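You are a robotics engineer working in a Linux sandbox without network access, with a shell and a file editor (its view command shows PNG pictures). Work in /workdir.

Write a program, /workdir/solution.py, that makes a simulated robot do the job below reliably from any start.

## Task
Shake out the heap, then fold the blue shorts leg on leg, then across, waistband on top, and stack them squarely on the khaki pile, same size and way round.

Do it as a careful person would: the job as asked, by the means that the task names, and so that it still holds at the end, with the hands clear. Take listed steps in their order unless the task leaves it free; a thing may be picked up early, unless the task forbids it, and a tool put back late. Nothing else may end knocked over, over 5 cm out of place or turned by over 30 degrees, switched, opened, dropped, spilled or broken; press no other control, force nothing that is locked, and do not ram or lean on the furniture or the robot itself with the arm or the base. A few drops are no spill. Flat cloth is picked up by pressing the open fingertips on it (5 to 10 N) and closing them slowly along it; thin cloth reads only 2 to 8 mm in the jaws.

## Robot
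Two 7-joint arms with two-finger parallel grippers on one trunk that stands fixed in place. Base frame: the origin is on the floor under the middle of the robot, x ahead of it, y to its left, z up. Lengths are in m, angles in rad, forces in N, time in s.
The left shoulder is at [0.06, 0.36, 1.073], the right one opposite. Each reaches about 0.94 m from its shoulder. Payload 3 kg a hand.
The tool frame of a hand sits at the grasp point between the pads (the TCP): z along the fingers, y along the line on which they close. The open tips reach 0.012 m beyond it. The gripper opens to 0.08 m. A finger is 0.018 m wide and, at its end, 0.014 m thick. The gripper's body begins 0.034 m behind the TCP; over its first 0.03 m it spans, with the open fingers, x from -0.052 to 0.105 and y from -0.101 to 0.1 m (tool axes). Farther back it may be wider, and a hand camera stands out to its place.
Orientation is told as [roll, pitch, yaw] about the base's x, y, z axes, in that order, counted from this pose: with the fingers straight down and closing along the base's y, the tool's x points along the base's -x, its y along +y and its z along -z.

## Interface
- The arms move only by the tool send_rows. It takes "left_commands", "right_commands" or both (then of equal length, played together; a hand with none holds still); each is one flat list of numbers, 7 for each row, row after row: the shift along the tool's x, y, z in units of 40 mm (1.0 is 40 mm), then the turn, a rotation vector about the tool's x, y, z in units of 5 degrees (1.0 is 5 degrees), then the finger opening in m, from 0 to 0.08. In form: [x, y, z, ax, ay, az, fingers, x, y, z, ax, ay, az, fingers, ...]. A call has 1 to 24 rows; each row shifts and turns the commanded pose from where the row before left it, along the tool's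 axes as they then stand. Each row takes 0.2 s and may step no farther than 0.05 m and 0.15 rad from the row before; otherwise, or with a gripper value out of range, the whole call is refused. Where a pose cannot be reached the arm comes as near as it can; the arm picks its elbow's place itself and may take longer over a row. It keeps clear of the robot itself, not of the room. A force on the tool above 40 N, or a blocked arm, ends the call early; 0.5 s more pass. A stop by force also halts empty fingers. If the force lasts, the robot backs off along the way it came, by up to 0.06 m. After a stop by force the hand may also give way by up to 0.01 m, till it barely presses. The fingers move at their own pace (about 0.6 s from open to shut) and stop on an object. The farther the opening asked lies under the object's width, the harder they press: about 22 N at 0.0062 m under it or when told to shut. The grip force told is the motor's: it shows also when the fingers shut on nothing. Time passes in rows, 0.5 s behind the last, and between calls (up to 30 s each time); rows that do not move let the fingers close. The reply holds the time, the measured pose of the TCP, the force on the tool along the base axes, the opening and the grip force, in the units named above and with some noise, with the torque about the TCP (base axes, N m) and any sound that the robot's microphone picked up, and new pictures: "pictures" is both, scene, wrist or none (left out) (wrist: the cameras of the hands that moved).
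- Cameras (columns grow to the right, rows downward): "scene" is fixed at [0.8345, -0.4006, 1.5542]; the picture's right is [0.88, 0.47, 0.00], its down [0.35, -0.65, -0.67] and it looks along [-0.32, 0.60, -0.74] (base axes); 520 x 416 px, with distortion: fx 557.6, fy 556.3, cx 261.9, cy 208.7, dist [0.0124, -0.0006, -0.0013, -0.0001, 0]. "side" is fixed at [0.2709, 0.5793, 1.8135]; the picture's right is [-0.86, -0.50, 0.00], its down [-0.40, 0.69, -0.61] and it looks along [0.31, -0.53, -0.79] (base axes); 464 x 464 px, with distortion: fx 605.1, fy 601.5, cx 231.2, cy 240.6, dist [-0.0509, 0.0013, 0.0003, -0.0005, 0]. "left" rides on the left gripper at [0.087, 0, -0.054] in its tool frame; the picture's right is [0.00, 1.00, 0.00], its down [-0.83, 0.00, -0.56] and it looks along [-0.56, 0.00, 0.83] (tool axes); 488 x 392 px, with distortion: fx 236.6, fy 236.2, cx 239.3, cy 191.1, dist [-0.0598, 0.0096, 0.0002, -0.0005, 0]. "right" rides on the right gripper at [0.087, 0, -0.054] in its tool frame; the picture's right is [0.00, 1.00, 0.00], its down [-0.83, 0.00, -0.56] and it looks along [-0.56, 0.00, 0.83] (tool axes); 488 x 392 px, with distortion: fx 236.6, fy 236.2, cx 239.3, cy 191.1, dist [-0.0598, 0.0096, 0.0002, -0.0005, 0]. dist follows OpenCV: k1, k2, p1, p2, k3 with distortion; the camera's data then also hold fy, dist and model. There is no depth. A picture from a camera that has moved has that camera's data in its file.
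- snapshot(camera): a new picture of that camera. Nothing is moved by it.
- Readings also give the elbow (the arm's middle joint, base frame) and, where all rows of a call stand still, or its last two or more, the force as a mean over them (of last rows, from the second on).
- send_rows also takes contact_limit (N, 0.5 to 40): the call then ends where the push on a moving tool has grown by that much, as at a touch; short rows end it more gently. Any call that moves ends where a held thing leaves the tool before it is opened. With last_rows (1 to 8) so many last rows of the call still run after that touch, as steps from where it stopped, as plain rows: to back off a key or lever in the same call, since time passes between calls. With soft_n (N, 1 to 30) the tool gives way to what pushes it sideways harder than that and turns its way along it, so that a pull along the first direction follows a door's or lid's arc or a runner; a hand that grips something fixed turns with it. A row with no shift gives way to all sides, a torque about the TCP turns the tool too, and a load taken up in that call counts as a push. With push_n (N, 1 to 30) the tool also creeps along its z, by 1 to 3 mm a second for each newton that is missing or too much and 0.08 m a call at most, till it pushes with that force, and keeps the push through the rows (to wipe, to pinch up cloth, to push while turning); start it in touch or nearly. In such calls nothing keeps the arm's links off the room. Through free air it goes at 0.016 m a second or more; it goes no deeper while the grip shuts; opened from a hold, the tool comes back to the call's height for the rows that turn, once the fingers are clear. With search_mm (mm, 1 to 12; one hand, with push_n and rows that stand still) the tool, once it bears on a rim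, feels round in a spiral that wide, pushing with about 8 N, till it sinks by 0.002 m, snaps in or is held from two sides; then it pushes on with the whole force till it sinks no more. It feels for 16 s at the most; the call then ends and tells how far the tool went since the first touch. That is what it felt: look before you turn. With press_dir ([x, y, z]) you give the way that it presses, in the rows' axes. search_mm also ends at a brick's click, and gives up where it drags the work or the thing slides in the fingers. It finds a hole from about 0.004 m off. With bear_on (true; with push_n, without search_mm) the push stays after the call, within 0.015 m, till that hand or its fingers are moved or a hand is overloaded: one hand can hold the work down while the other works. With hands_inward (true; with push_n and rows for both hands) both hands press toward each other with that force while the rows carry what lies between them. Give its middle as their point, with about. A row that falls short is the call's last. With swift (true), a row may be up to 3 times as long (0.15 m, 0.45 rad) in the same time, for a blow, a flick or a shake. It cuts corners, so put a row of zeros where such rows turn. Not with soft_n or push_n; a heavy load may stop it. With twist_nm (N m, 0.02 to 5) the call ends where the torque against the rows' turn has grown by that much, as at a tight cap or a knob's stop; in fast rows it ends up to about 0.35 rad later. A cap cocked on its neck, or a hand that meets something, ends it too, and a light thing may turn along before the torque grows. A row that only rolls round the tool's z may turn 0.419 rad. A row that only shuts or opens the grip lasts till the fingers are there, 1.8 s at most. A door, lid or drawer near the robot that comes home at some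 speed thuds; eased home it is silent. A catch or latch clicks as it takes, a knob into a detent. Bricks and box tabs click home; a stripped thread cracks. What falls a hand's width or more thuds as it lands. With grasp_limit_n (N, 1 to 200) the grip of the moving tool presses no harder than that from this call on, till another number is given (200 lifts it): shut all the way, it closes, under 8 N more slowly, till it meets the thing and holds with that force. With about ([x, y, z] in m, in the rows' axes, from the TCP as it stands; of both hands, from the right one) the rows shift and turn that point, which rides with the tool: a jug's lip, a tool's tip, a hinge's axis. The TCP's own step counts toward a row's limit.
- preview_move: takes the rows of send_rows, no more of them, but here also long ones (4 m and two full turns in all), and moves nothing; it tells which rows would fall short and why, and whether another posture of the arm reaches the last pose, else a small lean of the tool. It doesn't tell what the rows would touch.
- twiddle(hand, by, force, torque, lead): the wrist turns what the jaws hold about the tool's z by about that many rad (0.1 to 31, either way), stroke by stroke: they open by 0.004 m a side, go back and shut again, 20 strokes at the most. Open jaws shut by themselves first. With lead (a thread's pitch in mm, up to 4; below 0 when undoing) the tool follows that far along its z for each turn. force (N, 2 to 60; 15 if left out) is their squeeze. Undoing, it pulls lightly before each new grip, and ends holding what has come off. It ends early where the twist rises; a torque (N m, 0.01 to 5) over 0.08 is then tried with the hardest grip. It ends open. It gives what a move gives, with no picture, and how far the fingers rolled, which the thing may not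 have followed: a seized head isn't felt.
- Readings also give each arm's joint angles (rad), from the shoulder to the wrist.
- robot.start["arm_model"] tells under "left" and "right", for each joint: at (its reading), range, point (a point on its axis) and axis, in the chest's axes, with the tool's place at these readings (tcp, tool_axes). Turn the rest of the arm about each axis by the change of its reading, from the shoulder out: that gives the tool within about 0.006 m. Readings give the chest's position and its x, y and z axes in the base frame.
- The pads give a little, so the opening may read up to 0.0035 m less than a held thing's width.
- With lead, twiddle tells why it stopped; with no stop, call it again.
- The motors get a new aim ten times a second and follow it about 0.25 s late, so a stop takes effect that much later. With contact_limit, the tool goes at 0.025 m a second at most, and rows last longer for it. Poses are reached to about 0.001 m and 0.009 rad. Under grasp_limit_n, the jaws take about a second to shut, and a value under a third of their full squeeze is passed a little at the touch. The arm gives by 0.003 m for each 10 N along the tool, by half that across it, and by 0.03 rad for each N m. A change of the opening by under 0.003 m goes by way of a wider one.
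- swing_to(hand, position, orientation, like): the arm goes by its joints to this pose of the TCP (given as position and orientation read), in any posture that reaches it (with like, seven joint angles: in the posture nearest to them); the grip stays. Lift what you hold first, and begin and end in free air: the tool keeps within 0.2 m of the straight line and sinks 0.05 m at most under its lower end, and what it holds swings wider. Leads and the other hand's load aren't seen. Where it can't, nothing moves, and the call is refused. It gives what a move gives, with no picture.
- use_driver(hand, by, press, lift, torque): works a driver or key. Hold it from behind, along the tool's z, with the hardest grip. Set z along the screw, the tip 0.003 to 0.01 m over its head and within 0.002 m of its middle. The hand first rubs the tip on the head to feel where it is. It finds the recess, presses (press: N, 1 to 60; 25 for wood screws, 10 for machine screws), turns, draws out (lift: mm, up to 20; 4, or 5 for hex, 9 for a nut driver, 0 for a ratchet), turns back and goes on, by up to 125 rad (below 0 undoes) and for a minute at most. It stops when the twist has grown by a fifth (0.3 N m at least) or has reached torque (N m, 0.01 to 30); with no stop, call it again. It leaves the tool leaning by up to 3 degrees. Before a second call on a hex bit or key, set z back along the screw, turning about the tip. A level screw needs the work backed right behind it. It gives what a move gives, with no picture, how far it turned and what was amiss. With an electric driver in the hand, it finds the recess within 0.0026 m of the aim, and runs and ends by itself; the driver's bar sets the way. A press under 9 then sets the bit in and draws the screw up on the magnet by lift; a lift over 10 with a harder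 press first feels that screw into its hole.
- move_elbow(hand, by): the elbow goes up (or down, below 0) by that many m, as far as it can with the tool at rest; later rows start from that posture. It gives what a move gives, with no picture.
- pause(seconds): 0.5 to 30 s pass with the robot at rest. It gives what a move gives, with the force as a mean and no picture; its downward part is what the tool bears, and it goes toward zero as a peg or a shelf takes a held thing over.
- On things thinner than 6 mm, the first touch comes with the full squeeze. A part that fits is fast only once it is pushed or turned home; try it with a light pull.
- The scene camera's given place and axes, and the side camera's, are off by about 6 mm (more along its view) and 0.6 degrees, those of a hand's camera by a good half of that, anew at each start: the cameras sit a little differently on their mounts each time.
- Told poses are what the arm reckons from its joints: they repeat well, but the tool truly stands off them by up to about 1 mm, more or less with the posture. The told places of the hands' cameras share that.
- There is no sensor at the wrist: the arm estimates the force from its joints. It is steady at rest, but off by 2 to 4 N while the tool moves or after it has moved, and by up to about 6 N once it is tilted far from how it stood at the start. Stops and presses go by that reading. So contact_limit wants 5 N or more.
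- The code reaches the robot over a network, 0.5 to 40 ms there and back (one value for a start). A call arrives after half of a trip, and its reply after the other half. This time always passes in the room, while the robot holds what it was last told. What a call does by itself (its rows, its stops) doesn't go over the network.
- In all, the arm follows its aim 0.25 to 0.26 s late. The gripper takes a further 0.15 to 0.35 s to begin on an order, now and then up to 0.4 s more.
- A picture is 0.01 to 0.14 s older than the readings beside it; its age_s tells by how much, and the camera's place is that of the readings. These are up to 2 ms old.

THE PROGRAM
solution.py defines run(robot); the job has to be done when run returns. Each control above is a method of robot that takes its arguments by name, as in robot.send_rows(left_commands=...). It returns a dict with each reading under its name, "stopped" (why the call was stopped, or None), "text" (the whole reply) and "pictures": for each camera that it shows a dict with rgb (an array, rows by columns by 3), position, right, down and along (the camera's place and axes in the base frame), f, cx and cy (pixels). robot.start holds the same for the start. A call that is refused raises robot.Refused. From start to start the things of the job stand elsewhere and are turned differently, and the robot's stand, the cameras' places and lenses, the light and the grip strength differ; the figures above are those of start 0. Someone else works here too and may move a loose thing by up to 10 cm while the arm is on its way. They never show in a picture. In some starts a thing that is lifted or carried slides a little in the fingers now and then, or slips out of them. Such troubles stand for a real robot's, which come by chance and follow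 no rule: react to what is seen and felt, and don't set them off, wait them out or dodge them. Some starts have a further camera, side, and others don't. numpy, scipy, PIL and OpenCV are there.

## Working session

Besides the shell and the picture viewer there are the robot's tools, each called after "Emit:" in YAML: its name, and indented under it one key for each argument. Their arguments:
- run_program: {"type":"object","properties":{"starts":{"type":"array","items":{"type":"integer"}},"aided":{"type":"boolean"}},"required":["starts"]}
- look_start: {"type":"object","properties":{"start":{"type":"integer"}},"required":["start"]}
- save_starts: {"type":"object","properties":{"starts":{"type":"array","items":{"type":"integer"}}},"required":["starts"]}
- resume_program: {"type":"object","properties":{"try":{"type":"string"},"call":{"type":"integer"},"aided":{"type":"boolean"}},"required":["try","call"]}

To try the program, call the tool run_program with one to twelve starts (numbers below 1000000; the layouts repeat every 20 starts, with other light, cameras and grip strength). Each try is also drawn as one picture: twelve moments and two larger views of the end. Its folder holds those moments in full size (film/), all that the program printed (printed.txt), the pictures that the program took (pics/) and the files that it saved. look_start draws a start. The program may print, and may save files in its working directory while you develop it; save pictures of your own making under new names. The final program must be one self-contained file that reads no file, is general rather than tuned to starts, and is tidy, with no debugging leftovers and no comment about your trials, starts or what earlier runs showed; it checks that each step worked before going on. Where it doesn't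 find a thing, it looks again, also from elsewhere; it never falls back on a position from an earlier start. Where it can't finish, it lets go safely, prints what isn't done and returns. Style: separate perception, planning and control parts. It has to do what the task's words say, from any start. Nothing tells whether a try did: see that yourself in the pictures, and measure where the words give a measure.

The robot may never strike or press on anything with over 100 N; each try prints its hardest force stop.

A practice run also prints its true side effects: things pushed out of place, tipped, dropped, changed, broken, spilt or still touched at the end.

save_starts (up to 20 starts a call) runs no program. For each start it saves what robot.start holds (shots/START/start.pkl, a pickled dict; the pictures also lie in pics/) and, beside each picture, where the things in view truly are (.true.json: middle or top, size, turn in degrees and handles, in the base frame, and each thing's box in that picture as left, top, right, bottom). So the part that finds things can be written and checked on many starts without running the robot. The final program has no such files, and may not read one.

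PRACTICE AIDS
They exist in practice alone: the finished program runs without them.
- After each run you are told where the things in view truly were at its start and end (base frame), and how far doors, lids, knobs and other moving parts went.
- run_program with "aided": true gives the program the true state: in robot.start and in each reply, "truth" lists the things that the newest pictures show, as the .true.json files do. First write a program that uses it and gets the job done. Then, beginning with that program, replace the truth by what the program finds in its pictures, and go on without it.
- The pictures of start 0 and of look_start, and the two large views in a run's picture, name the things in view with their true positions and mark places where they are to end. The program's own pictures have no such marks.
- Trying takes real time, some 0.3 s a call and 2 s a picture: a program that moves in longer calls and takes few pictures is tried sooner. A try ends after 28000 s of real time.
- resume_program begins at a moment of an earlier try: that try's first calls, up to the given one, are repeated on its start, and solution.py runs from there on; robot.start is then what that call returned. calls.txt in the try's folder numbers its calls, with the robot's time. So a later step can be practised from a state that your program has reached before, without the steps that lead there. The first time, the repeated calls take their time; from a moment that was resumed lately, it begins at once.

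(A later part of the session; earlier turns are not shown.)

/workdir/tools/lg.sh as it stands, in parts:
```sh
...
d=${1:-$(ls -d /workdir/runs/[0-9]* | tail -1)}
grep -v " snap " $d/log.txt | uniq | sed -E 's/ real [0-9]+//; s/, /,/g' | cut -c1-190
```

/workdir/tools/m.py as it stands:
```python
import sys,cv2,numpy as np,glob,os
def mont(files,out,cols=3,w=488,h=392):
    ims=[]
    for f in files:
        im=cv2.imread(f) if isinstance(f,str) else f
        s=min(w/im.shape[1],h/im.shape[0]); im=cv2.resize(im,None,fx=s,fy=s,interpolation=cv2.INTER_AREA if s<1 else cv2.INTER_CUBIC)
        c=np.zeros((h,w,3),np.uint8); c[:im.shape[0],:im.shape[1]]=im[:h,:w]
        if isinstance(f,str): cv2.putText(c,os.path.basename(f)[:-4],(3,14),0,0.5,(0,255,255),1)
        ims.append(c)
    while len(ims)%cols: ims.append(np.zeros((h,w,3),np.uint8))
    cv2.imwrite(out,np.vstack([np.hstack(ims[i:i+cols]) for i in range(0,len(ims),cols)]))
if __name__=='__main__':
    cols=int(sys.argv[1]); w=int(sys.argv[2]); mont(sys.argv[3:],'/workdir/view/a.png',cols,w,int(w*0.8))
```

View /workdir/view/a.png

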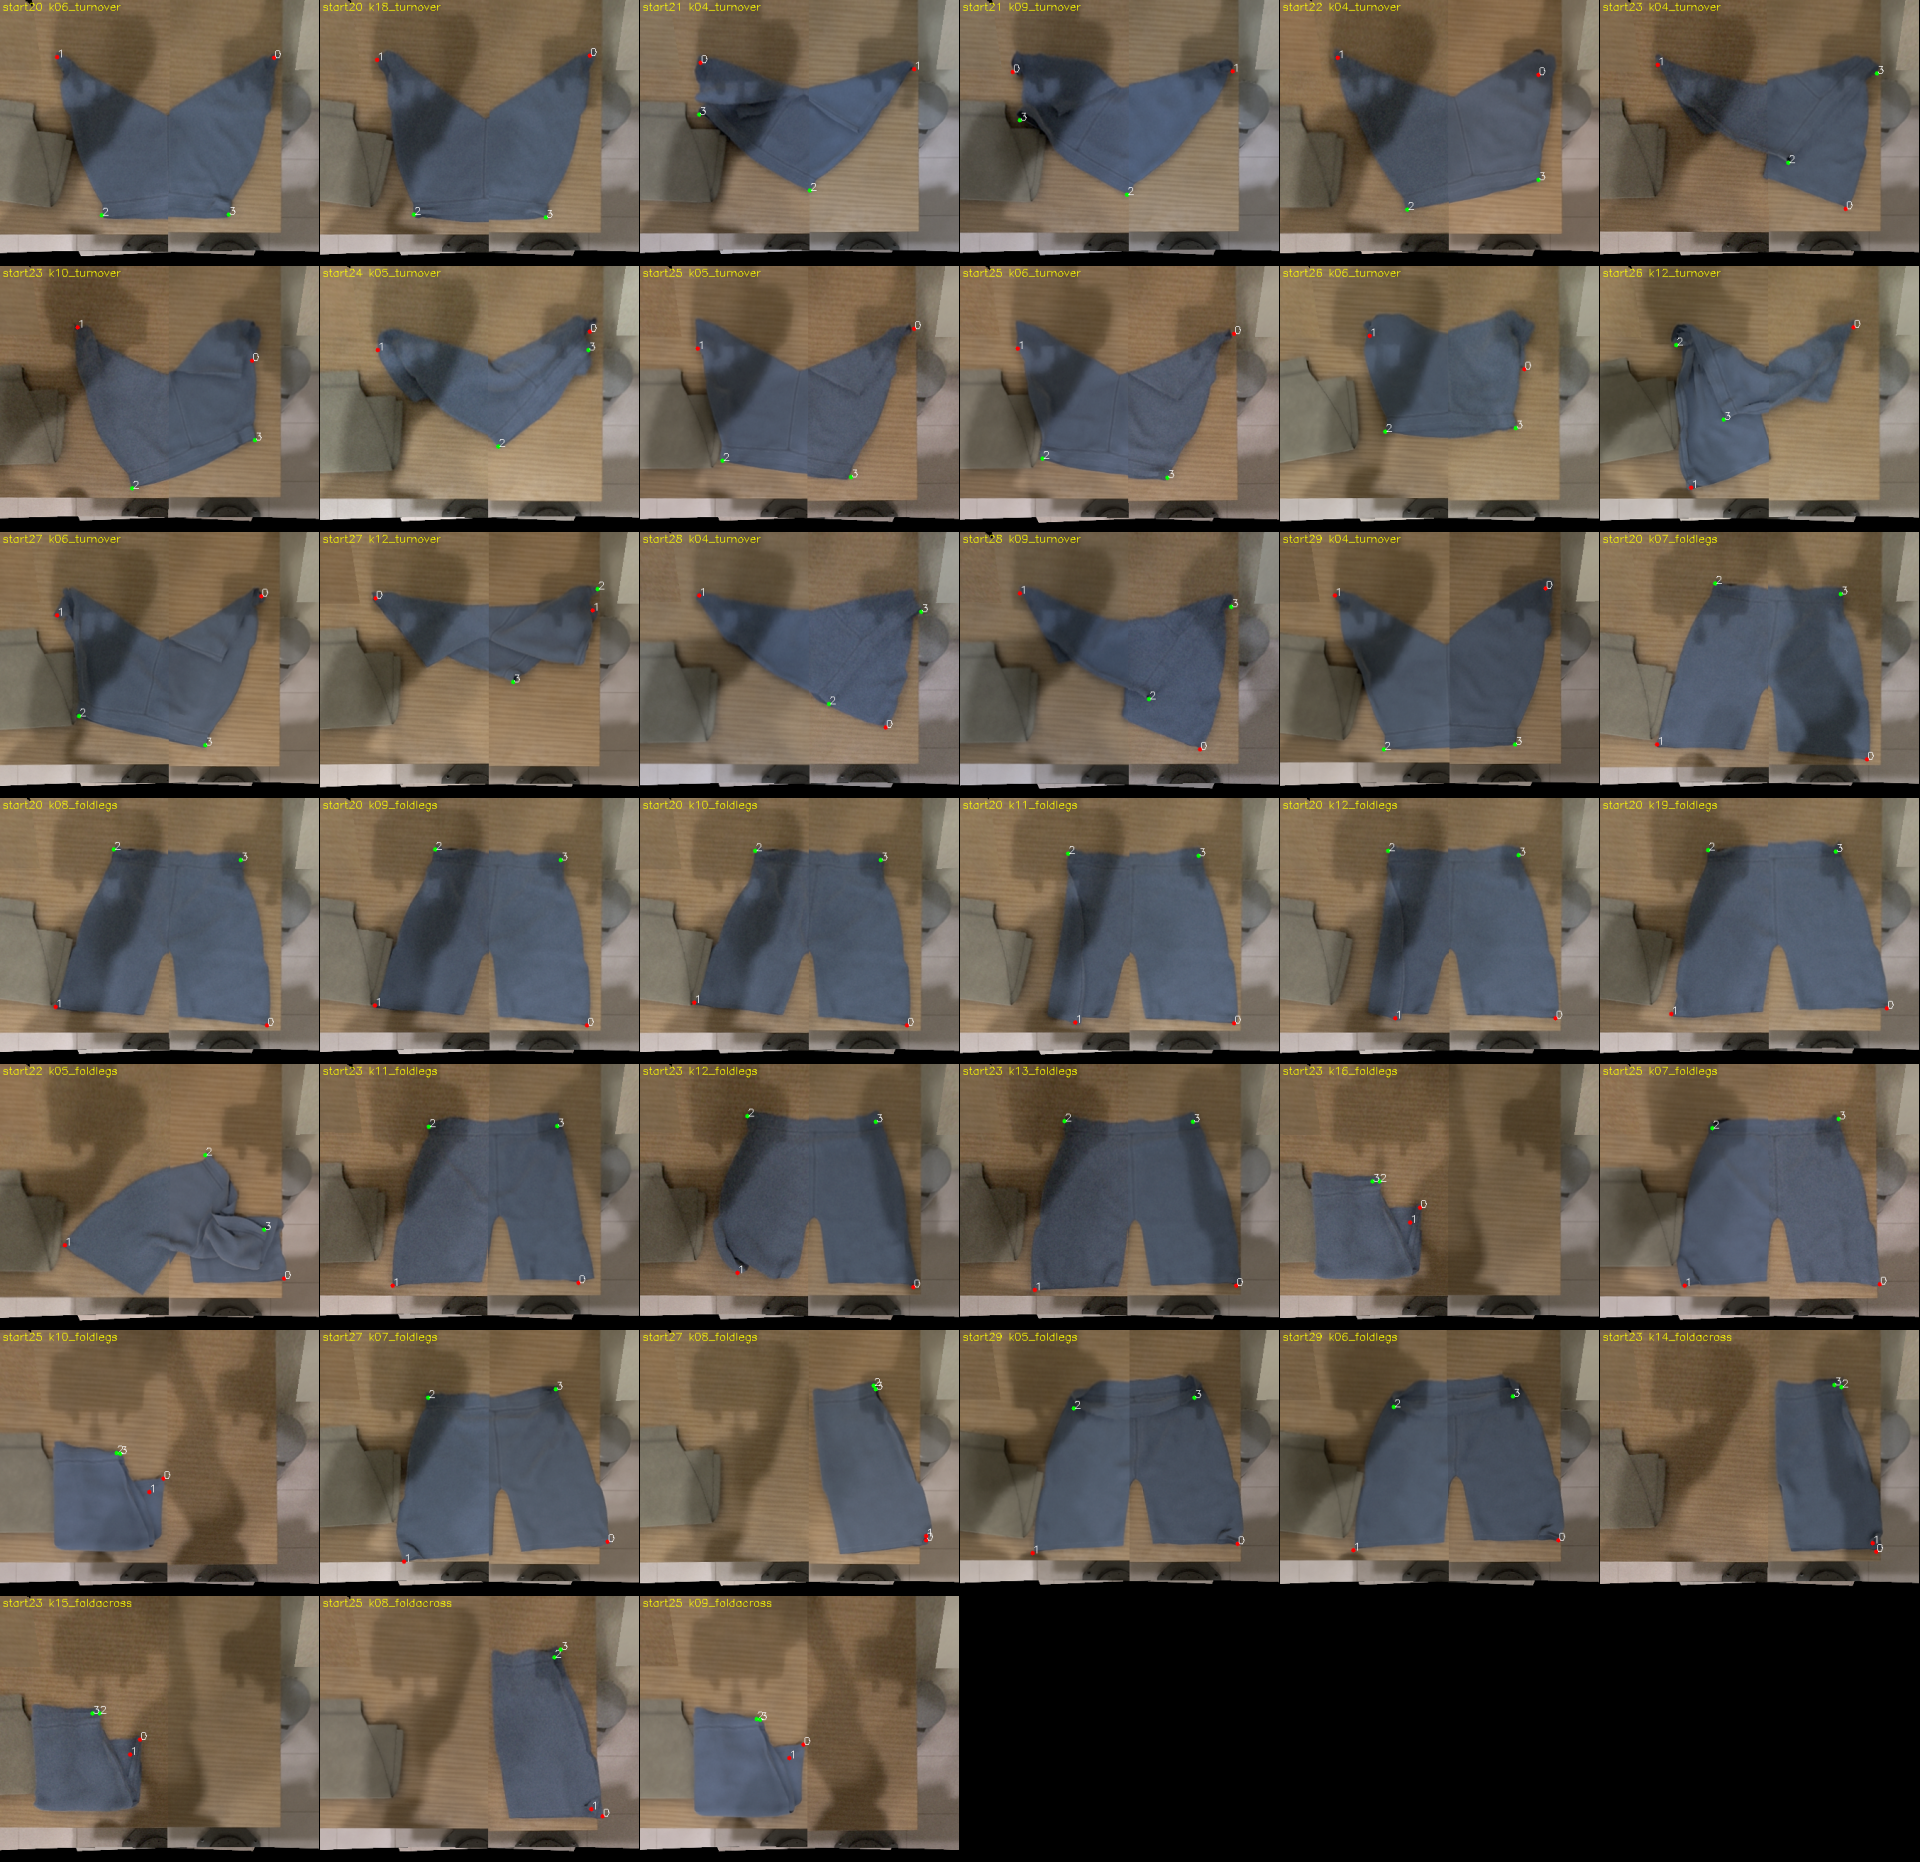

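```bash
cd /workdir; f(){ grep -v "^   T \[" runs/017_start$1/log.txt | sed -E 's/ real [0-9]+//; s/, /,/g' | grep -B$3 -A$4 -m$5 "$2" | cut -c1-230; echo; }; echo 20; f 20 "fold_legs: the right hand" 7 4 2; echo 20b; f 20 "fold_legs: the left arm fell" 6 0 1;  echo 27; f 27 "fell short" 6 0 1; echo 23; f 23 "fell short" 8 0 1; echo 25; f 25 "fold_across: stopped" 8 0 1
```

```text
20
KEEP 7 foldlegs after call 51
#52 send 9r t 164.6 L[0.6737,0.3423,0.9824] g0.0799 F[0.3,1.9,-1.0] R[0.3688,0.1998,0.9791] g0.0799 F[2.6,0.7,2.1]
   q [2.22,-0.536,-2.072,1.899,-0.55,1.033,0.379] [0.124,0.705,1.138,1.777,-0.703,1.136,-0.709]
#53 send 9r t 167.0 L[0.7152,0.3421,0.7697] g0.0381 F[2.0,0.2,-2.5] R[0.3564,0.4492,0.7978] g0.0397 F[2.6,-0.6,2.3]
   q [2.478,-1.002,-2.361,1.707,-0.922,0.834,0.482] [0.911,1.447,0.822,0.775,-1.393,0.848,-2.1]
#54 send 8r t 169.1 L[0.7153,0.3271,0.765] g0.0062 F[-1.6,4.8,8.6] R[0.3706,0.4385,0.7926] g0.0 F[2.3,0.2,1.4]
   q [2.503,-1.014,-2.363,1.7,-0.935,0.831,0.508] [0.866,1.426,0.805,0.84,-1.403,0.817,-2.08]
>> fold_legs: the right hand holds no cloth
#55 send 5r t 172.9 L[0.7141,0.3258,0.8616] g0.0799 F[0.5,0.6,-1.8] R[0.3702,0.4382,0.8653] g0.0799 F[2.8,0.3,0.9]
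   q [2.47,-0.81,-2.3,1.756,-0.747,0.927,0.424] [1.049,1.47,0.857,0.4,-1.058,1.169,-2.466]
>> recover: the right arm fell short of its path
STEP fold_legs after call 55
--
KEEP 8 foldlegs after call 64
#65 send 9r t 194.1 L[0.6776,0.3299,0.9806] g0.0799 F[-0.5,-1.1,0.2] R[0.3692,0.1999,0.9802] g0.0799 F[2.0,-0.9,1.4]
   q [0.051,0.302,-0.003,1.908,0.01,0.932,0.042] [0.757,0.386,0.344,1.81,-0.154,0.977,-1.035]
#66 send 9r t 196.4 L[0.7183,0.3285,0.7672] g0.0383 F[0.5,-0.5,-0.1] R[0.3685,0.4537,0.7992] g0.04 F[2.5,-0.3,2.7]
   q [0.04,0.784,0.009,1.738,0.0,0.623,-0.028] [1.112,1.388,0.312,0.679,-0.798,0.721,-2.244]
#67 send 8r t 198.6 L[0.7178,0.3142,0.7647] g0.0065 F[1.5,2.8,6.3] R[0.3819,0.4423,0.7938] g0.0 F[2.6,0.8,1.1]
   q [0.059,0.787,0.01,1.742,0.0,0.609,-0.005] [1.075,1.342,0.298,0.78,-0.819,0.665,-2.218]
>> fold_legs: the right hand holds no cloth
#68 send 5r t 202.3 L[0.7173,0.3116,0.8304] g0.0799 F[1.1,1.3,-0.5] R[0.3821,0.4409,0.8524] g0.0799 F[0.8,0.3,1.1]
   q [0.068,0.653,0.005,1.775,-0.005,0.716,0.005] [1.14,1.396,0.284,0.464,-0.51,1.012,-2.496]
>> recover: the left arm fell short of its path
STEP fold_legs after call 68

20b
#160 send 9r t 432.0 L[0.7089,0.3401,0.7668] g0.0378 F[1.6,-0.1,-0.3] R[0.3518,0.4033,0.7673] g0.0397 F[1.0,-1.4,2.7]
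   q [0.473,0.843,-0.471,1.758,0.567,0.682,-0.265] [0.86,1.318,0.651,0.986,-0.988,0.824,-2.346]
#161 send 8r t 434.1 L[0.7104,0.3259,0.7644] g0.0073 F[0.2,3.6,5.9] R[0.3641,0.394,0.7669] g0.0032 F[0.7,1.3,7.3]
   q [0.487,0.852,-0.464,1.747,0.565,0.681,-0.236] [0.829,1.297,0.646,1.03,-0.993,0.801,-2.349]
#162 send 16r t 438.6 L[0.7255,-0.0365,0.8086] g0.0035 F[-2.3,-0.4,-3.1] R[0.3789,-0.1352,0.8247] g0.0035 F[4.5,1.6,2.1]
   q [0.653,1.431,-0.283,0.4,0.086,1.468,0.627] [-0.998,0.714,1.189,2.693,-2.061,0.375,-0.449]
>> fold_legs: the left arm fell short of its path

27
#54 send 8r t 159.7 L[0.6756,0.3337,0.7652] g0.0048 F[-4.5,2.9,6.8] R[0.3309,0.3719,0.7655] g0.0037 F[-1.0,4.2,6.0]
   q [0.461,0.754,-0.414,1.906,0.511,0.585,-0.197] [0.763,1.36,0.867,1.005,-1.014,1.084,-2.438]
#55 send 16r t 163.9 L[0.7048,-0.0438,0.7798] g0.0027 F[-1.7,-0.7,0.7] R[0.3681,-0.1637,0.7839] g0.0037 F[2.4,3.1,0.9]
   q [0.789,1.3,-0.422,0.763,0.225,1.292,0.637] [-1.152,1.021,1.107,2.735,-2.232,0.59,-0.569]
#56 send 4r t 165.4 L[0.7053,-0.0571,0.784] g0.0347 F[-1.4,1.0,1.5] R[0.3498,-0.1851,0.7924] g0.0347 F[0.3,4.3,-0.1]
   q [0.728,1.45,-0.405,0.449,0.209,1.44,0.67] [-1.264,0.969,1.124,2.812,-2.251,0.553,-0.592]
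>> fold_legs: the left arm fell short of its path

23
#111 send 7r t 295.4 L[0.5492,0.1188,1.0379] g0.007 F[-1.9,0.9,-1.7] R[0.5495,-0.0758,1.039] g0.0117 F[-0.7,0.8,-1.7]
   q [-0.159,-0.084,0.592,2.313,0.269,0.674,-1.349] [2.021,0.66,-1.662,2.183,0.993,0.997,-1.731]
#112 send 10r t 298.8 L[0.6489,0.4901,1.0484] g0.007 F[-2.6,0.2,-2.1] R[0.6571,0.2953,1.0502] g0.0086 F[-0.5,-1.5,-1.2]
   q [-0.175,0.028,0.019,2.283,1.274,0.227,-2.918] [1.522,1.37,-1.323,1.086,1.077,0.48,-1.15]
#113 send 13r t 303.3 L[0.3753,0.4782,0.8142] g0.0068 F[-1.3,-1.1,0.3] R[0.3826,0.2832,0.8038] g0.0083 F[-0.6,-0.3,-1.3]
   q [0.562,0.119,-0.763,2.817,1.571,0.257,-3.278] [2.021,1.236,-0.986,1.682,1.314,0.48,-1.189]
#114 send 5r t 306.9 L[0.3573,0.4778,0.8614] g0.0798 F[-2.0,0.2,-1.6] R[0.3622,0.282,0.873] g0.0798 F[-0.6,0.2,-0.4]
   q [-0.124,-0.206,-0.199,3.026,0.63,0.197,-2.482] [1.749,0.773,-0.66,1.752,0.501,0.539,-0.766]
>> fold_across: the left arm fell short of its path

25
   q [0.433,-0.103,-0.003,2.354,0.199,0.661,-1.285] [0.656,-0.012,-0.127,2.243,0.152,0.677,-1.194]
#69 send 9r t 191.5 L[0.6366,0.4397,1.0457] g0.0066 F[-1.1,2.1,-3.0] R[0.6379,0.2472,1.0457] g0.007 F[2.8,0.0,0.5]
   q [1.012,-0.044,-1.059,2.353,1.281,0.148,-2.899] [1.164,0.735,-0.485,1.431,-0.761,0.25,-0.124]
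#70 send 13r t 194.8 L[0.361,0.4348,0.8129] g0.0066 F[0.4,0.7,-1.3] R[0.3608,0.2416,0.8004] g0.007 F[-0.3,0.7,0.7]
   q [1.07,0.124,-1.119,2.873,1.735,0.258,-3.314] [1.361,0.717,-0.305,1.943,-0.668,0.11,0.175]
#71 send 5r t 199.8 L[0.3445,0.4325,0.8773] g0.08 F[-0.7,-0.6,0.0] R[0.3426,0.2406,0.8681] g0.0796 F[1.1,-0.8,1.4]
   q [-1.086,-0.606,1.096,3.026,1.274,0.658,-2.744] [1.121,0.534,0.012,1.955,-0.435,0.417,-0.119]
    | stopped in row 5 (left hand): the arm was blocked (arm near the other arm); the commanded pose is now the measured one
>> fold_across: stopped in row 5 (left hand): the arm was blocked (arm near the other arm); the commanded pose is now the measured one
```

```bash
cd /workdir; f(){ grep -v "^   T \[\|^   q" runs/017_start$1/log.txt | sed -E 's/ real [0-9]+//; s/, /,/g' | grep -B$3 -A$4 -m$5 "$2" | cut -c1-170; echo; }; echo 25; f 25 "turn_over: stopped" 3 0 1; echo 29; f 29 "fold_legs: stopped" 3 0 1;  f 29 "shake_out: the" 3 0 1; echo 22;  f 22 "STEP turn_over" 0 14 1; f 22 "shake_out: the" 3 0 1; echo 24; f 24 "shake_out: the" 4 0 1; echo 25;  f 25 "shake_out: the" 3 0 1; python tools/kv.py 8 240 '017_*[1348]/k*shakeout.pkl' '017_*[67]/k*shakeout.pkl'
```

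```text
25
#34 send 9r t 92.8 L[0.4238,0.3783,0.7982] g0.0499 F[0.6,0.1,-0.1] R[0.3764,0.063,0.7659] g0.0499 F[-0.4,-0.6,0.9]
#35 send 8r t 100.7 L[0.4246,0.378,0.7665] g0.0074 F[-0.4,0.5,3.7] R[0.3773,0.0632,0.7657] g0.0086 F[1.5,1.2,1.3]
    | stopped in row 7 (left hand): the held thing left the tool; the commanded pose is now the measured one
>> turn_over: stopped in row 7 (left hand): the held thing left the tool; the commanded pose is now the measured one

29
#38 send 10r t 100.9 L[0.753,0.2861,0.7675] g0.0497 F[0.0,1.6,3.1] R[0.7919,-0.022,0.7692] g0.0498 F[-1.4,2.0,6.7]
#39 send 8r t 104.0 L[0.7533,0.2857,0.7667] g0.0084 F[1.1,0.9,2.1] R[0.7928,-0.0206,0.769] g0.007 F[0.7,1.8,1.9]
    | stopped in row 7 (left hand): the held thing left the tool; the commanded pose is now the measured one
>> fold_legs: stopped in row 7 (left hand): the held thing left the tool; the commanded pose is now the measured one

#47 send 5r t 115.0 L[0.3605,0.3948,0.9524] g0.0795 F[0.8,1.9,0.4] R[0.4199,-0.2511,1.1003] g0.0799 F[1.0,0.6,1.9]
#48 send 4r t 116.8 L[0.36,0.3951,0.8125] g0.0595 F[-0.5,0.9,0.1] R[0.4199,-0.2511,1.1004] g0.0799 F[1.6,1.0,0.7]
#49 send 8r t 119.2 L[0.363,0.3953,0.808] g0.0 F[-1.5,1.6,-2.5] R[0.42,-0.251,1.1003] g0.0799 F[-0.3,0.7,1.0]
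>> shake_out: the left hand holds no cloth

22
STEP turn_over after call 23
#24 send 7r t 61.5 L[0.4426,0.3301,1.1689] g0.0796 F[0.8,-0.5,0.4] R[0.4432,-0.0205,1.1684] g0.0801 F[-1.2,-1.5,-0.7]
KEEP 4 turnover after call 26
#27 send 9r t 64.3 L[0.3882,0.2589,0.7664] g0.0497 F[0.9,-0.8,0.8] R[0.4635,-0.0753,0.7655] g0.0499 F[-0.5,-1.0,2.3]
#28 send 8r t 73.0 L[0.3891,0.2589,0.765] g0.0094 F[1.1,-1.4,6.2] R[0.4632,-0.0745,0.7652] g0.007 F[0.8,-1.3,6.0]
#29 send 2r t 75.3 L[0.3892,0.2585,0.8833] g0.0091 F[2.1,-1.7,-1.5] R[0.462,-0.0752,0.883] g0.0036 F[0.6,0.0,-1.3]
#30 send 5r t 77.0 L[0.4212,0.2867,1.2701] g0.0091 F[1.0,0.2,-2.1] R[0.4182,-0.0189,1.2689] g0.0036 F[-0.4,-1.3,-0.7]
#31 send 1r t 78.3 L[0.4212,0.3069,1.2705] g0.0091 F[1.0,-1.5,-1.8] R[0.4175,-0.0387,1.2698] g0.0036 F[-0.7,0.7,-1.7]
#32 send 5r t 81.2 L[0.4209,0.3086,1.2712] g0.0091 F[0.8,-0.6,-2.1] R[0.4178,-0.0295,1.2698] g0.0036 F[-0.2,-0.5,-1.7]
#33 send 19r t 86.7 L[0.7586,0.3096,0.7748] g0.0091 F[0.0,-0.9,0.6] R[0.7558,-0.0279,0.7751] g0.0036 F[-0.8,-0.4,4.1]
#34 send 4r t 88.8 L[0.7768,0.3096,0.8736] g0.0796 F[1.6,-0.4,-1.1] R[0.7748,-0.0286,0.8738] g0.0796 F[-0.7,-0.7,0.1]
STEP fold_legs after call 34
#35 send 7r t 90.9 L[0.4406,0.3297,1.1708] g0.0796 F[-0.3,0.3,1.5] R[0.4365,-0.0203,1.1707] g0.0796 F[-0.4,-1.7,0.5]
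KEEP 5 foldlegs after call 37
>> The shorts do not lie flat in the middle of the table yet.

#41 send 7r t 95.6 L[0.4397,0.414,0.9211] g0.0796 F[0.4,-1.4,1.2] R[0.4173,-0.2516,1.0994] g0.0796 F[-0.3,-1.2,-0.6]
#42 send 4r t 97.2 L[0.4392,0.4142,0.7804] g0.0595 F[1.1,-0.5,-0.3] R[0.4173,-0.2511,1.0993] g0.0796 F[-0.3,-1.8,0.3]
#43 send 8r t 105.2 L[0.4395,0.4142,0.7649] g0.0 F[0.5,-0.2,6.2] R[0.4172,-0.2513,1.0993] g0.0796 F[-0.3,-1.3,-1.0]
>> shake_out: the left hand holds no cloth

24
#5 send 4r t 5.6 L[0.4199,0.5189,1.1001] g0.0799 F[0.3,0.2,0.0] R[0.5202,0.0105,0.7796] g0.0601 F[-0.2,0.3,0.9]
#6 send 8r t 18.1 L[0.4199,0.5187,1.1001] g0.0799 F[-0.4,0.6,0.4] R[0.5206,0.0111,0.7646] g0.0086 F[-1.8,1.2,5.8]
#7 send 10r t 19.5 L[0.418,0.5177,1.1009] g0.0799 F[-1.8,-0.3,0.3] R[0.5184,0.013,1.0022] g0.0 F[-2.4,1.6,2.6]
    | stopped in row 5 (right hand): the held thing left the tool; the commanded pose is now the measured one
>> shake_out: the right hand holds no cloth

25
#83 send 8r t 218.6 L[0.602,0.4521,0.7982] g0.0082 F[0.2,1.4,6.2] R[0.42,-0.2495,1.0993] g0.0796 F[0.6,0.8,0.9]
#84 send 11r t 219.9 L[0.5835,0.4528,0.9715] g0.0 F[-0.6,0.0,0.7] R[0.4197,-0.2497,1.0989] g0.0796 F[0.1,0.9,0.5]
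    | stopped in row 4 (left hand): the held thing left the tool; the commanded pose is now the measured one
>> shake_out: the left hand holds no cloth
```

View /workdir/view/a.png

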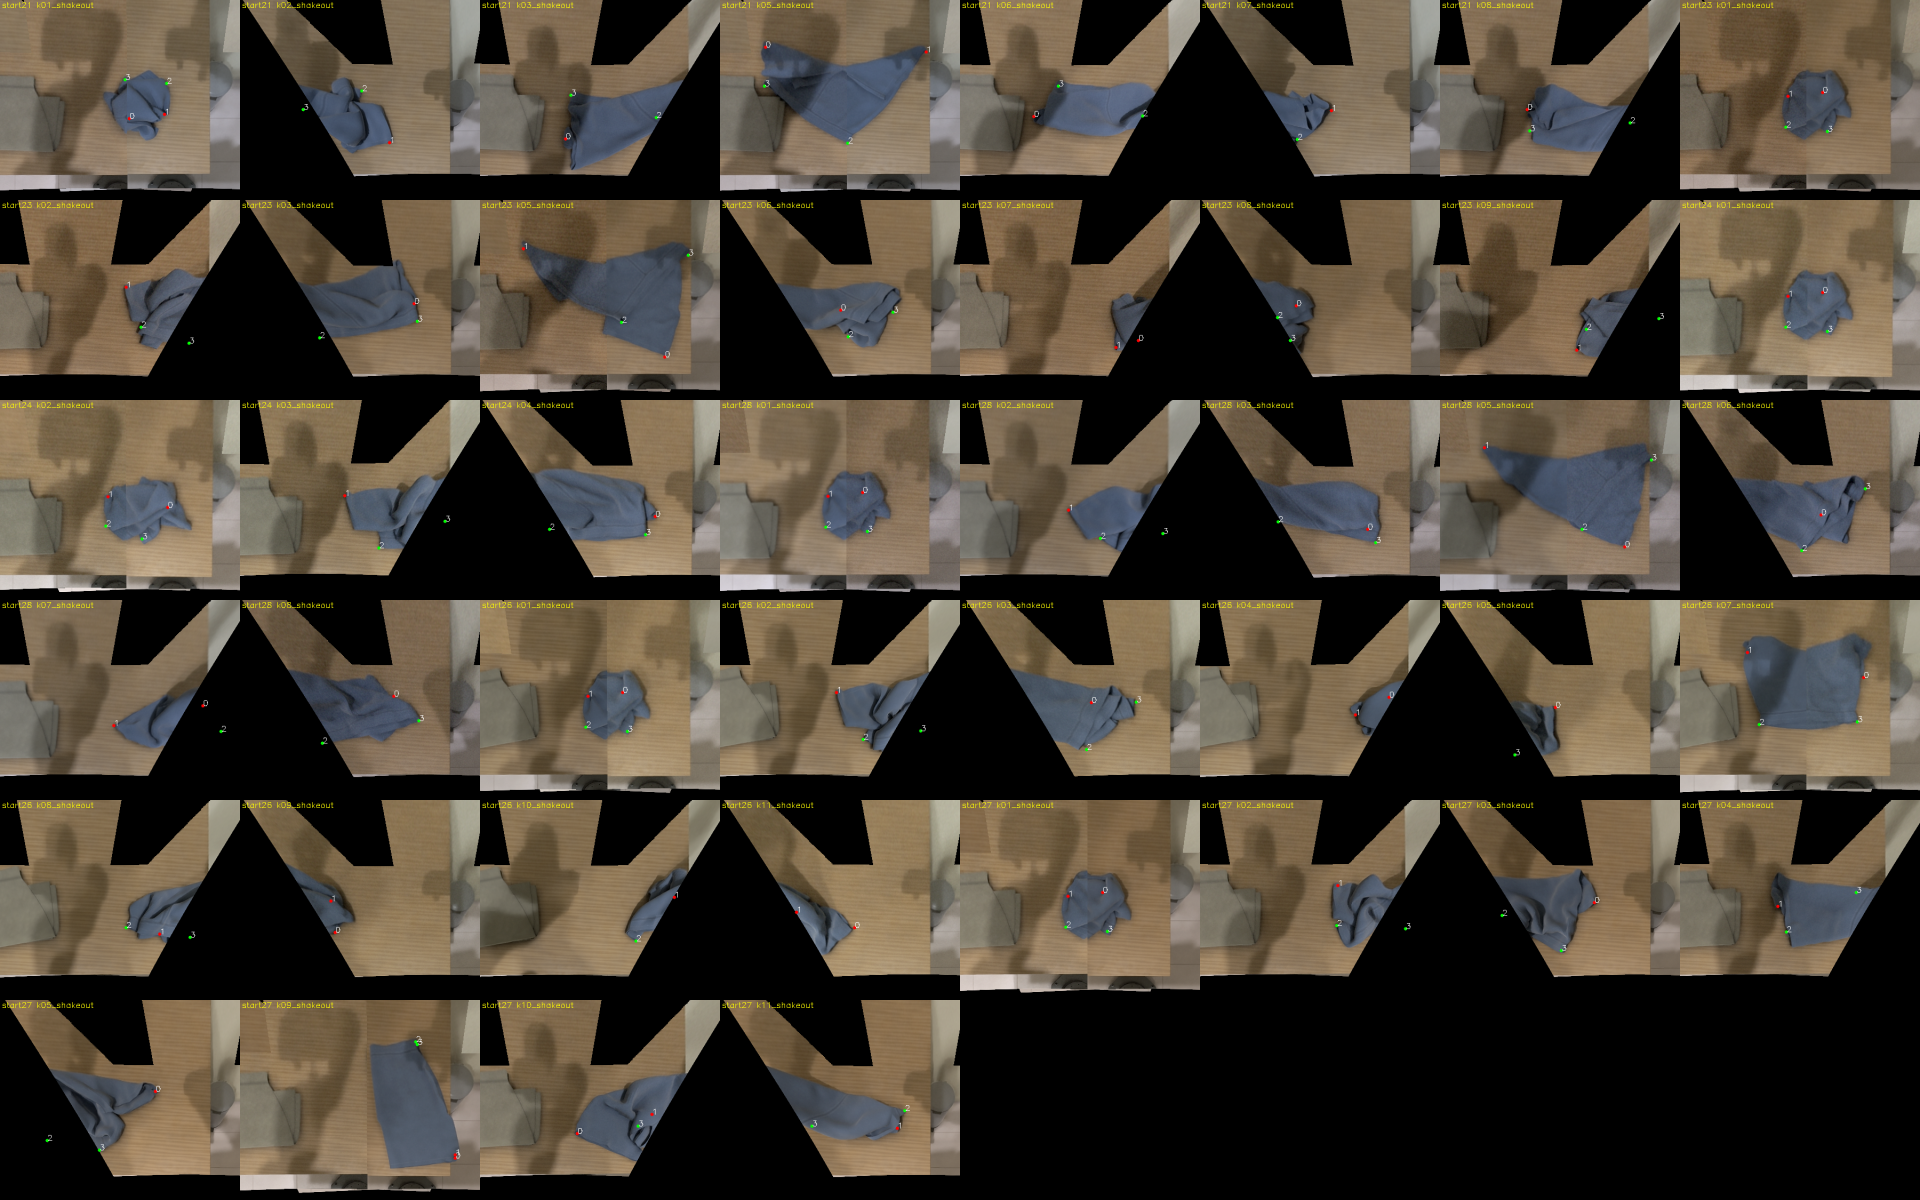

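```bash
cd /workdir; ls; wc -l src/*; cat src/a_head.py src/b_see.py
```

```text
__pycache__
dev
pics
runs
shots
solution.py
src
start0
tools
view
  117 src/a_head.py
  213 src/b_see.py
  247 src/c_plan.py
  159 src/d_ctl.py
  235 src/e_job.py
   49 src/z_harness.py
 1020 total
"""Shake out the blue shorts, fold them leg on leg and across, and stack them on the khaki pile.

The heap is passed from hand to hand by its lowest tip until it hangs by the two outer hem
corners. Laid down like that it shows its waistband, by which it is shaken and laid flat. The left
leg is turned onto the right one. Both hands then pinch the line of the cross fold, lift it and lay
the pack down with its left edge on the pile, from where the left hand draws it into place.
The hand cameras check every step; a step that went wrong is done again.
"""
from dataclasses import dataclass
from typing import NamedTuple, Optional

import cv2
import numpy as np
from scipy.ndimage import map_coordinates
from scipy.optimize import least_squares
from scipy.spatial.transform import Rotation

HANDS = ("left", "right")
SIDE = {"left": 1.0, "right": -1.0}
OTHER = {"left": "right", "right": "left"}
SHOULDER = {"left": np.array([0.06, 0.36]), "right": np.array([0.06, -0.36])}
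FINGERS_DOWN = np.diag([-1.0, 1.0, -1.0])
FINGERTIP = 0.012
OPEN = 0.08

TABLE_Z = 0.75
TABLE_NEAR = 0.285
TABLE_RIGHT = -0.15
PILE_TOP = TABLE_Z + 0.032
PILE_HALF_SIZE = np.array([0.139, 0.158])
LAYER = 0.001

# Outlines run counter-clockwise in the garment's own frame: x toward the waistband, y to the left.
# The flat and the halved shorts have their origin in the middle of the waistband.
SIDE_SEAM = [(0.0, 0.19), (-0.04, 0.193), (-0.10, 0.222), (-0.15, 0.245), (-0.20, 0.258),
             (-0.28, 0.275), (-0.35, 0.287), (-0.46, 0.30)]
INSEAM = [(-0.46, 0.045), (-0.29, 0.015)]
RIGHT_HALF = [(x, -y) for x, y in (SIDE_SEAM + INSEAM)[::-1]]
FLAT_SHAPE = SIDE_SEAM + INSEAM + RIGHT_HALF
HALF_SHAPE = [(0.0, 0.0), (-0.27, 0.0)] + RIGHT_HALF
FOLDED_SHAPE = [(0.136, 0.154), (-0.129, 0.155), (-0.134, -0.119), (0.049, -0.146),
                (0.058, -0.07), (0.132, -0.032)]


class Setback(Exception):
    """A step did not work out; the job can go on from a new look."""


# ======================================================================================
# Geometry
# ======================================================================================

def unit(vector):
    vector = np.asarray(vector, float)
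    return vector / max(np.linalg.norm(vector), 1e-9)


def direction(angle):
    return np.array([np.cos(angle), np.sin(angle)])


def angle_of(vector):
    return np.arctan2(vector[1], vector[0])


def wrap(angle, around=0.0, period=2 * np.pi):
    return (angle - around + period / 2) % period - period / 2 + around


def at(xy, z):
    return np.array([xy[0], xy[1], z])


def upright(yaw=0.0):
    """The tool's rotation with the fingers straight down."""
    return Rotation.from_euler("z", yaw).as_matrix() @ FINGERS_DOWN


def leaning(rotation, toward, degrees):
    """The rotation tipped so that the fingers point that far toward a level direction."""
    x, y = unit(toward)
    return Rotation.from_rotvec(np.array([y, -x, 0.0]) * np.radians(degrees)).as_matrix() @ rotation


def blend(first, second, share):
    turn = Rotation.from_matrix(first.T @ second).as_rotvec()
    return first @ Rotation.from_rotvec(turn * share).as_matrix()


@dataclass
class Frame:
    """A place and a heading on the table."""
    origin: np.ndarray
    heading: float

    @property
    def ahead(self):
        return direction(self.heading)

    @property
    def left(self):
        return direction(self.heading + np.pi / 2)

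    def to_base(self, points):
        return self.origin + np.asarray(points, float) @ np.array([self.ahead, self.left])

    def to_own(self, points):
        return (np.asarray(points, float) - self.origin) @ np.array([self.ahead, self.left]).T


def along_outline(corners, spacing=0.008):
    corners = np.array(corners + corners[:1], float)
    run = np.r_[0, np.cumsum(np.linalg.norm(np.diff(corners, axis=0), axis=1))]
    marks = np.arange(0, run[-1], spacing)
    return np.c_[np.interp(marks, run, corners[:, 0]), np.interp(marks, run, corners[:, 1])]


# ======================================================================================
# Perception
# ======================================================================================

CELL = 0.002
GRID_CORNER = np.array([0.18, -0.30])
GRID = np.stack(np.meshgrid(np.arange(420), np.arange(620), indexing="ij"), -1) * CELL + GRID_CORNER
ON_TABLE = (GRID[..., 0] > TABLE_NEAR + 0.015) & (GRID[..., 1] > TABLE_RIGHT + 0.015)
FINGERS_IN_PICTURE = np.array([[0, 392], [0, 360], [105, 245], [168, 245], [168, 325], [110, 362],
                               [375, 362], [312, 325], [312, 245], [380, 245], [488, 360], [488, 392]])


def project(picture, points):
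    """The pixels of points in the base frame; points behind the camera land outside the picture."""
    axes = np.array([picture["right"], picture["down"], picture["along"]], float)
    local = (points - np.array(picture["position"])) @ axes.T
    depth = np.maximum(local[..., 2], 1e-6)
    x, y = np.clip(local[..., 0] / depth, -3, 3), np.clip(local[..., 1] / depth, -3, 3)
    k1, k2, p1, p2, k3 = picture.get("dist", [0.0] * 5)
    r2 = np.minimum(x * x + y * y, 4.0)
    radial = 1 + r2 * (k1 + r2 * (k2 + r2 * k3))
    u = picture["f"] * (x * radial + 2 * p1 * x * y + p2 * (r2 + 2 * x * x)) + picture["cx"]
    v = picture.get("fy", picture["f"]) * (y * radial + p1 * (r2 + 2 * y * y) + 2 * p2 * x * y) + picture["cy"]
    return u.astype(np.float32), v.astype(np.float32)


def largest_patch(mask):
    """The connected part of a mask that covers most of the table, with its specks and holes closed."""
    mask = cv2.morphologyEx(mask.astype(np.uint8), cv2.MORPH_OPEN, np.ones((3, 3), np.uint8))
    count, labels = cv2.connectedComponents(mask)
    sizes = np.bincount(labels[ON_TABLE], minlength=count + 1)[1:]
    if sizes.max() * CELL ** 2 < 0.001:
        return np.zeros(mask.shape, bool)
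    patch = (labels == 1 + sizes.argmax()).astype(np.uint8)
    return cv2.morphologyEx(patch, cv2.MORPH_CLOSE, np.ones((3, 3), np.uint8)) > 0


def sample(field, points, order=1):
    return map_coordinates(field, ((points - GRID_CORNER) / CELL).T, order=order, mode="nearest")


class Fit(NamedTuple):
    frame: Frame
    typical: float
    worst: float


class Silhouette:
    """What a thing covers, seen from above, and the part of the table about which nothing is known."""

    def __init__(self, mask, hidden):
        self.points = GRID[mask]
        self.area = len(self.points) * CELL ** 2
        inside = cv2.distanceTransform(mask.astype(np.uint8), cv2.DIST_L2, cv2.DIST_MASK_PRECISE)
        outside = cv2.distanceTransform((~mask).astype(np.uint8), cv2.DIST_L2, cv2.DIST_MASK_PRECISE)
        self.distance = np.where(mask, 0.5 - inside, np.minimum(outside - 0.5, 500)) * CELL
        self.hidden = cv2.dilate(hidden.astype(np.uint8), np.ones((7, 7), np.uint8))
        self.rim = GRID[mask & (inside < 1.5) & (self.hidden == 0)]

    @property
    def middle(self):
        return self.points.mean(0)

    def tip(self, toward, near=None, within=0.07):
        """The point that lies farthest in a direction, of all points or of those near a place."""
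        points = self.points
        if near is not None:
            points = points[np.linalg.norm(points - near, axis=1) < within]
        if not len(points):
            raise Setback("a corner of the shorts is not where their outline puts it")
        reach = points @ unit(toward)
        front = points[reach > reach.max() - 0.003]
        return front[np.linalg.norm(front - np.median(front, 0), axis=1).argmin()]

    def inward(self, point):
        """The direction from a point on the rim into the cloth around it."""
        return unit(self.points[np.linalg.norm(self.points - point, axis=1) < 0.06].mean(0) - point)

    def cover(self, point, radius):
        """The share of a disc that is covered."""
        return np.sum(np.linalg.norm(self.points - point, axis=1) < radius) * CELL ** 2 / (np.pi * radius ** 2)

    def edge(self, start, toward):
        """Where a straight line from a point on the cloth leaves the cloth."""
        line = start + np.arange(0, 0.45, 0.001)[:, None] * unit(toward)
        return line[np.argmax(sample(self.distance, line) > 0)]

    def fit(self, outline, guess):
        """Shifts and turns an outline from a guess until it lies on the rim."""
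        def placed(pose):
            return Frame(pose[:2], pose[2]).to_base(outline)

        pose = np.r_[guess.origin, guess.heading]
        for scale in (0.02, 0.004):
            shown = sample(self.hidden, placed(pose), order=0) == 0
            if shown.mean() < 0.3:
                return Fit(guess, np.inf, np.inf)
            pose = least_squares(lambda p: sample(self.distance, placed(p)[shown]), pose, loss="cauchy",
                                 f_scale=scale, x_scale=[0.01, 0.01, 0.05], max_nfev=30).x
        misses = np.abs(sample(self.distance, placed(pose)[shown]))
        return Fit(Frame(pose[:2], wrap(pose[2])), misses.mean(), misses.max())

    def fit_whole(self, shape, headings):
        """The best fit of a closed shape; cloth outside the shape counts as a miss too."""
        outline = along_outline(shape)
        polygon = np.float32(shape)
        moments = cv2.moments(polygon)
        middle = np.array([moments["m10"], moments["m01"]]) / moments["m00"]
        guesses = [Frame(Frame(self.middle, heading).to_base(-middle), heading) for heading in headings]
        best = min((self.fit(outline, guess) for guess in guesses), key=lambda fit: fit.typical)
        beyond = [-cv2.pointPolygonTest(polygon, (float(x), float(y)), True)
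                  for x, y in best.frame.to_own(self.rim[::3])]
        return best._replace(worst=max([best.worst] + beyond))


class View:
    """The pictures of the hand cameras, laid flat on the table at a height, or at one for each cell."""

    def __init__(self, pictures, height=TABLE_Z + 0.004):
        plane = np.dstack([GRID, np.broadcast_to(height, GRID.shape[:2])])
        nearest = np.full(GRID.shape[:2], np.inf)
        self.warmth = np.zeros(GRID.shape[:2], np.float32)
        for picture in pictures:
            rgb = cv2.GaussianBlur(picture["rgb"].astype(np.float32), (0, 0), 0.8)
            warmth = (rgb[..., 0] - rgb[..., 2]) / (rgb[..., 0] + rgb[..., 2] + 10)
            clear = cv2.fillPoly(np.ones(warmth.shape, np.uint8), [FINGERS_IN_PICTURE], 0)
            u, v = project(picture, plane)
            distance = np.linalg.norm(plane - np.array(picture["position"]), axis=-1)
            better = (cv2.remap(clear, u, v, cv2.INTER_NEAREST) > 0) & (distance < nearest)
            self.warmth[better] = cv2.remap(warmth, u, v, cv2.INTER_LINEAR, borderMode=cv2.BORDER_REPLICATE)[better]
            nearest[better] = distance[better]
        self.seen = np.isfinite(nearest)
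        self.blue = largest_patch(self.seen & (self.warmth < -0.05))
        self.shorts = Silhouette(self.blue, ~self.seen)

    def pile(self):
        """Khaki is far less warm in colour than the wood around it, but not blue."""
        hidden = ~self.seen | (cv2.dilate(self.blue.astype(np.uint8), np.ones((5, 5), np.uint8)) > 0)
        free = ON_TABLE & ~hidden
        wood = np.percentile(self.warmth[free], 70)
        khaki = largest_patch(free & (self.warmth < 0.6 * wood))
        if khaki.any():
            khaki = largest_patch(free & (self.warmth < (wood + np.median(self.warmth[khaki])) / 2))
        return Silhouette(khaki, hidden)


def beside_pile(pile, points):
    """How far points are from the pile's footprint; zero on it."""
    return np.linalg.norm(np.maximum(np.abs(pile.to_own(points)) - PILE_HALF_SIZE, 0), axis=-1)


def draped_height(pile):
    """The height of the rim of a pack that lies on the pile, on the table or across both."""
    return TABLE_Z + 0.01 + (PILE_TOP - TABLE_Z) * np.clip(1 - beside_pile(pile, GRID) / 0.08, 0, 1)


def find_pile(view, last=None):
    """The frame of the pile's top garment, or None; the last known frame helps when it is part covered."""
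    pile = view.pile()
    if pile.area < 0.015:
        return None
    if last is not None and pile.area < 0.055:
        fit = pile.fit(along_outline(FOLDED_SHAPE), last)
    else:
        fit = pile.fit_whole(FOLDED_SHAPE, np.radians(np.arange(-180, 180, 30)))
    return fit.frame if fit.typical < 0.008 else None


def find_flat(shorts):
    """The frame of shorts that lie spread out smoothly with the waistband away from the robot, or None."""
    if shorts.area < 0.18:
        return None
    fit = shorts.fit_whole(FLAT_SHAPE, [0.0])
    return fit.frame if fit.typical < 0.008 and fit.worst < 0.028 else None


def find_half(shorts):
    """The frame of shorts that lie leg on leg, or None."""
    if not 0.085 < shorts.area < 0.135:
        return None
    fit = shorts.fit_whole(HALF_SHAPE, [0.0])
    return fit.frame if fit.typical < 0.011 and fit.worst < 0.035 else None


def find_pack(shorts):
    """The frame of shorts that are folded like those on the pile, or None."""
    if not 0.05 < shorts.area < 0.095:
        return None
    fit = shorts.fit_whole(FOLDED_SHAPE, np.radians([-20, 0, 20]))
    return fit.frame if fit.typical < 0.012 and fit.worst < 0.04 else None


def find_waistband(shorts, facing):
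    """The left and right end of a bare waistband on the side of the shorts that faces that way, or None."""
    if shorts.area < 0.11:
        return None
    for turn, spread in np.radians([(0, 30), (12, 30), (-12, 30), (0, 18), (12, 18), (-12, 18)]):
        ends = sorted((shorts.tip(direction(facing + turn + side * spread)) for side in (1, -1)), key=lambda end: -end[1])
        chord = np.linspace(*ends, 40)
        straight = np.abs(sample(shorts.distance, chord)).max() < 0.022
        pointed = all(shorts.cover(end, 0.045) < 0.44 for end in ends)
        if straight and pointed and 0.30 < np.linalg.norm(ends[0] - ends[1]) < 0.41:
            return ends
    return None


def edge_errors(shorts, pile):
    """How far the far, left, near and right edge of the shorts lie outside those of the pile."""
    own = pile.to_own(shorts.points)
    high, low = np.max(FOLDED_SHAPE, 0), np.min(FOLDED_SHAPE, 0)
    return np.r_[np.percentile(own, 99.9, axis=0) - high, low - np.percentile(own, 0.1, axis=0)]
```

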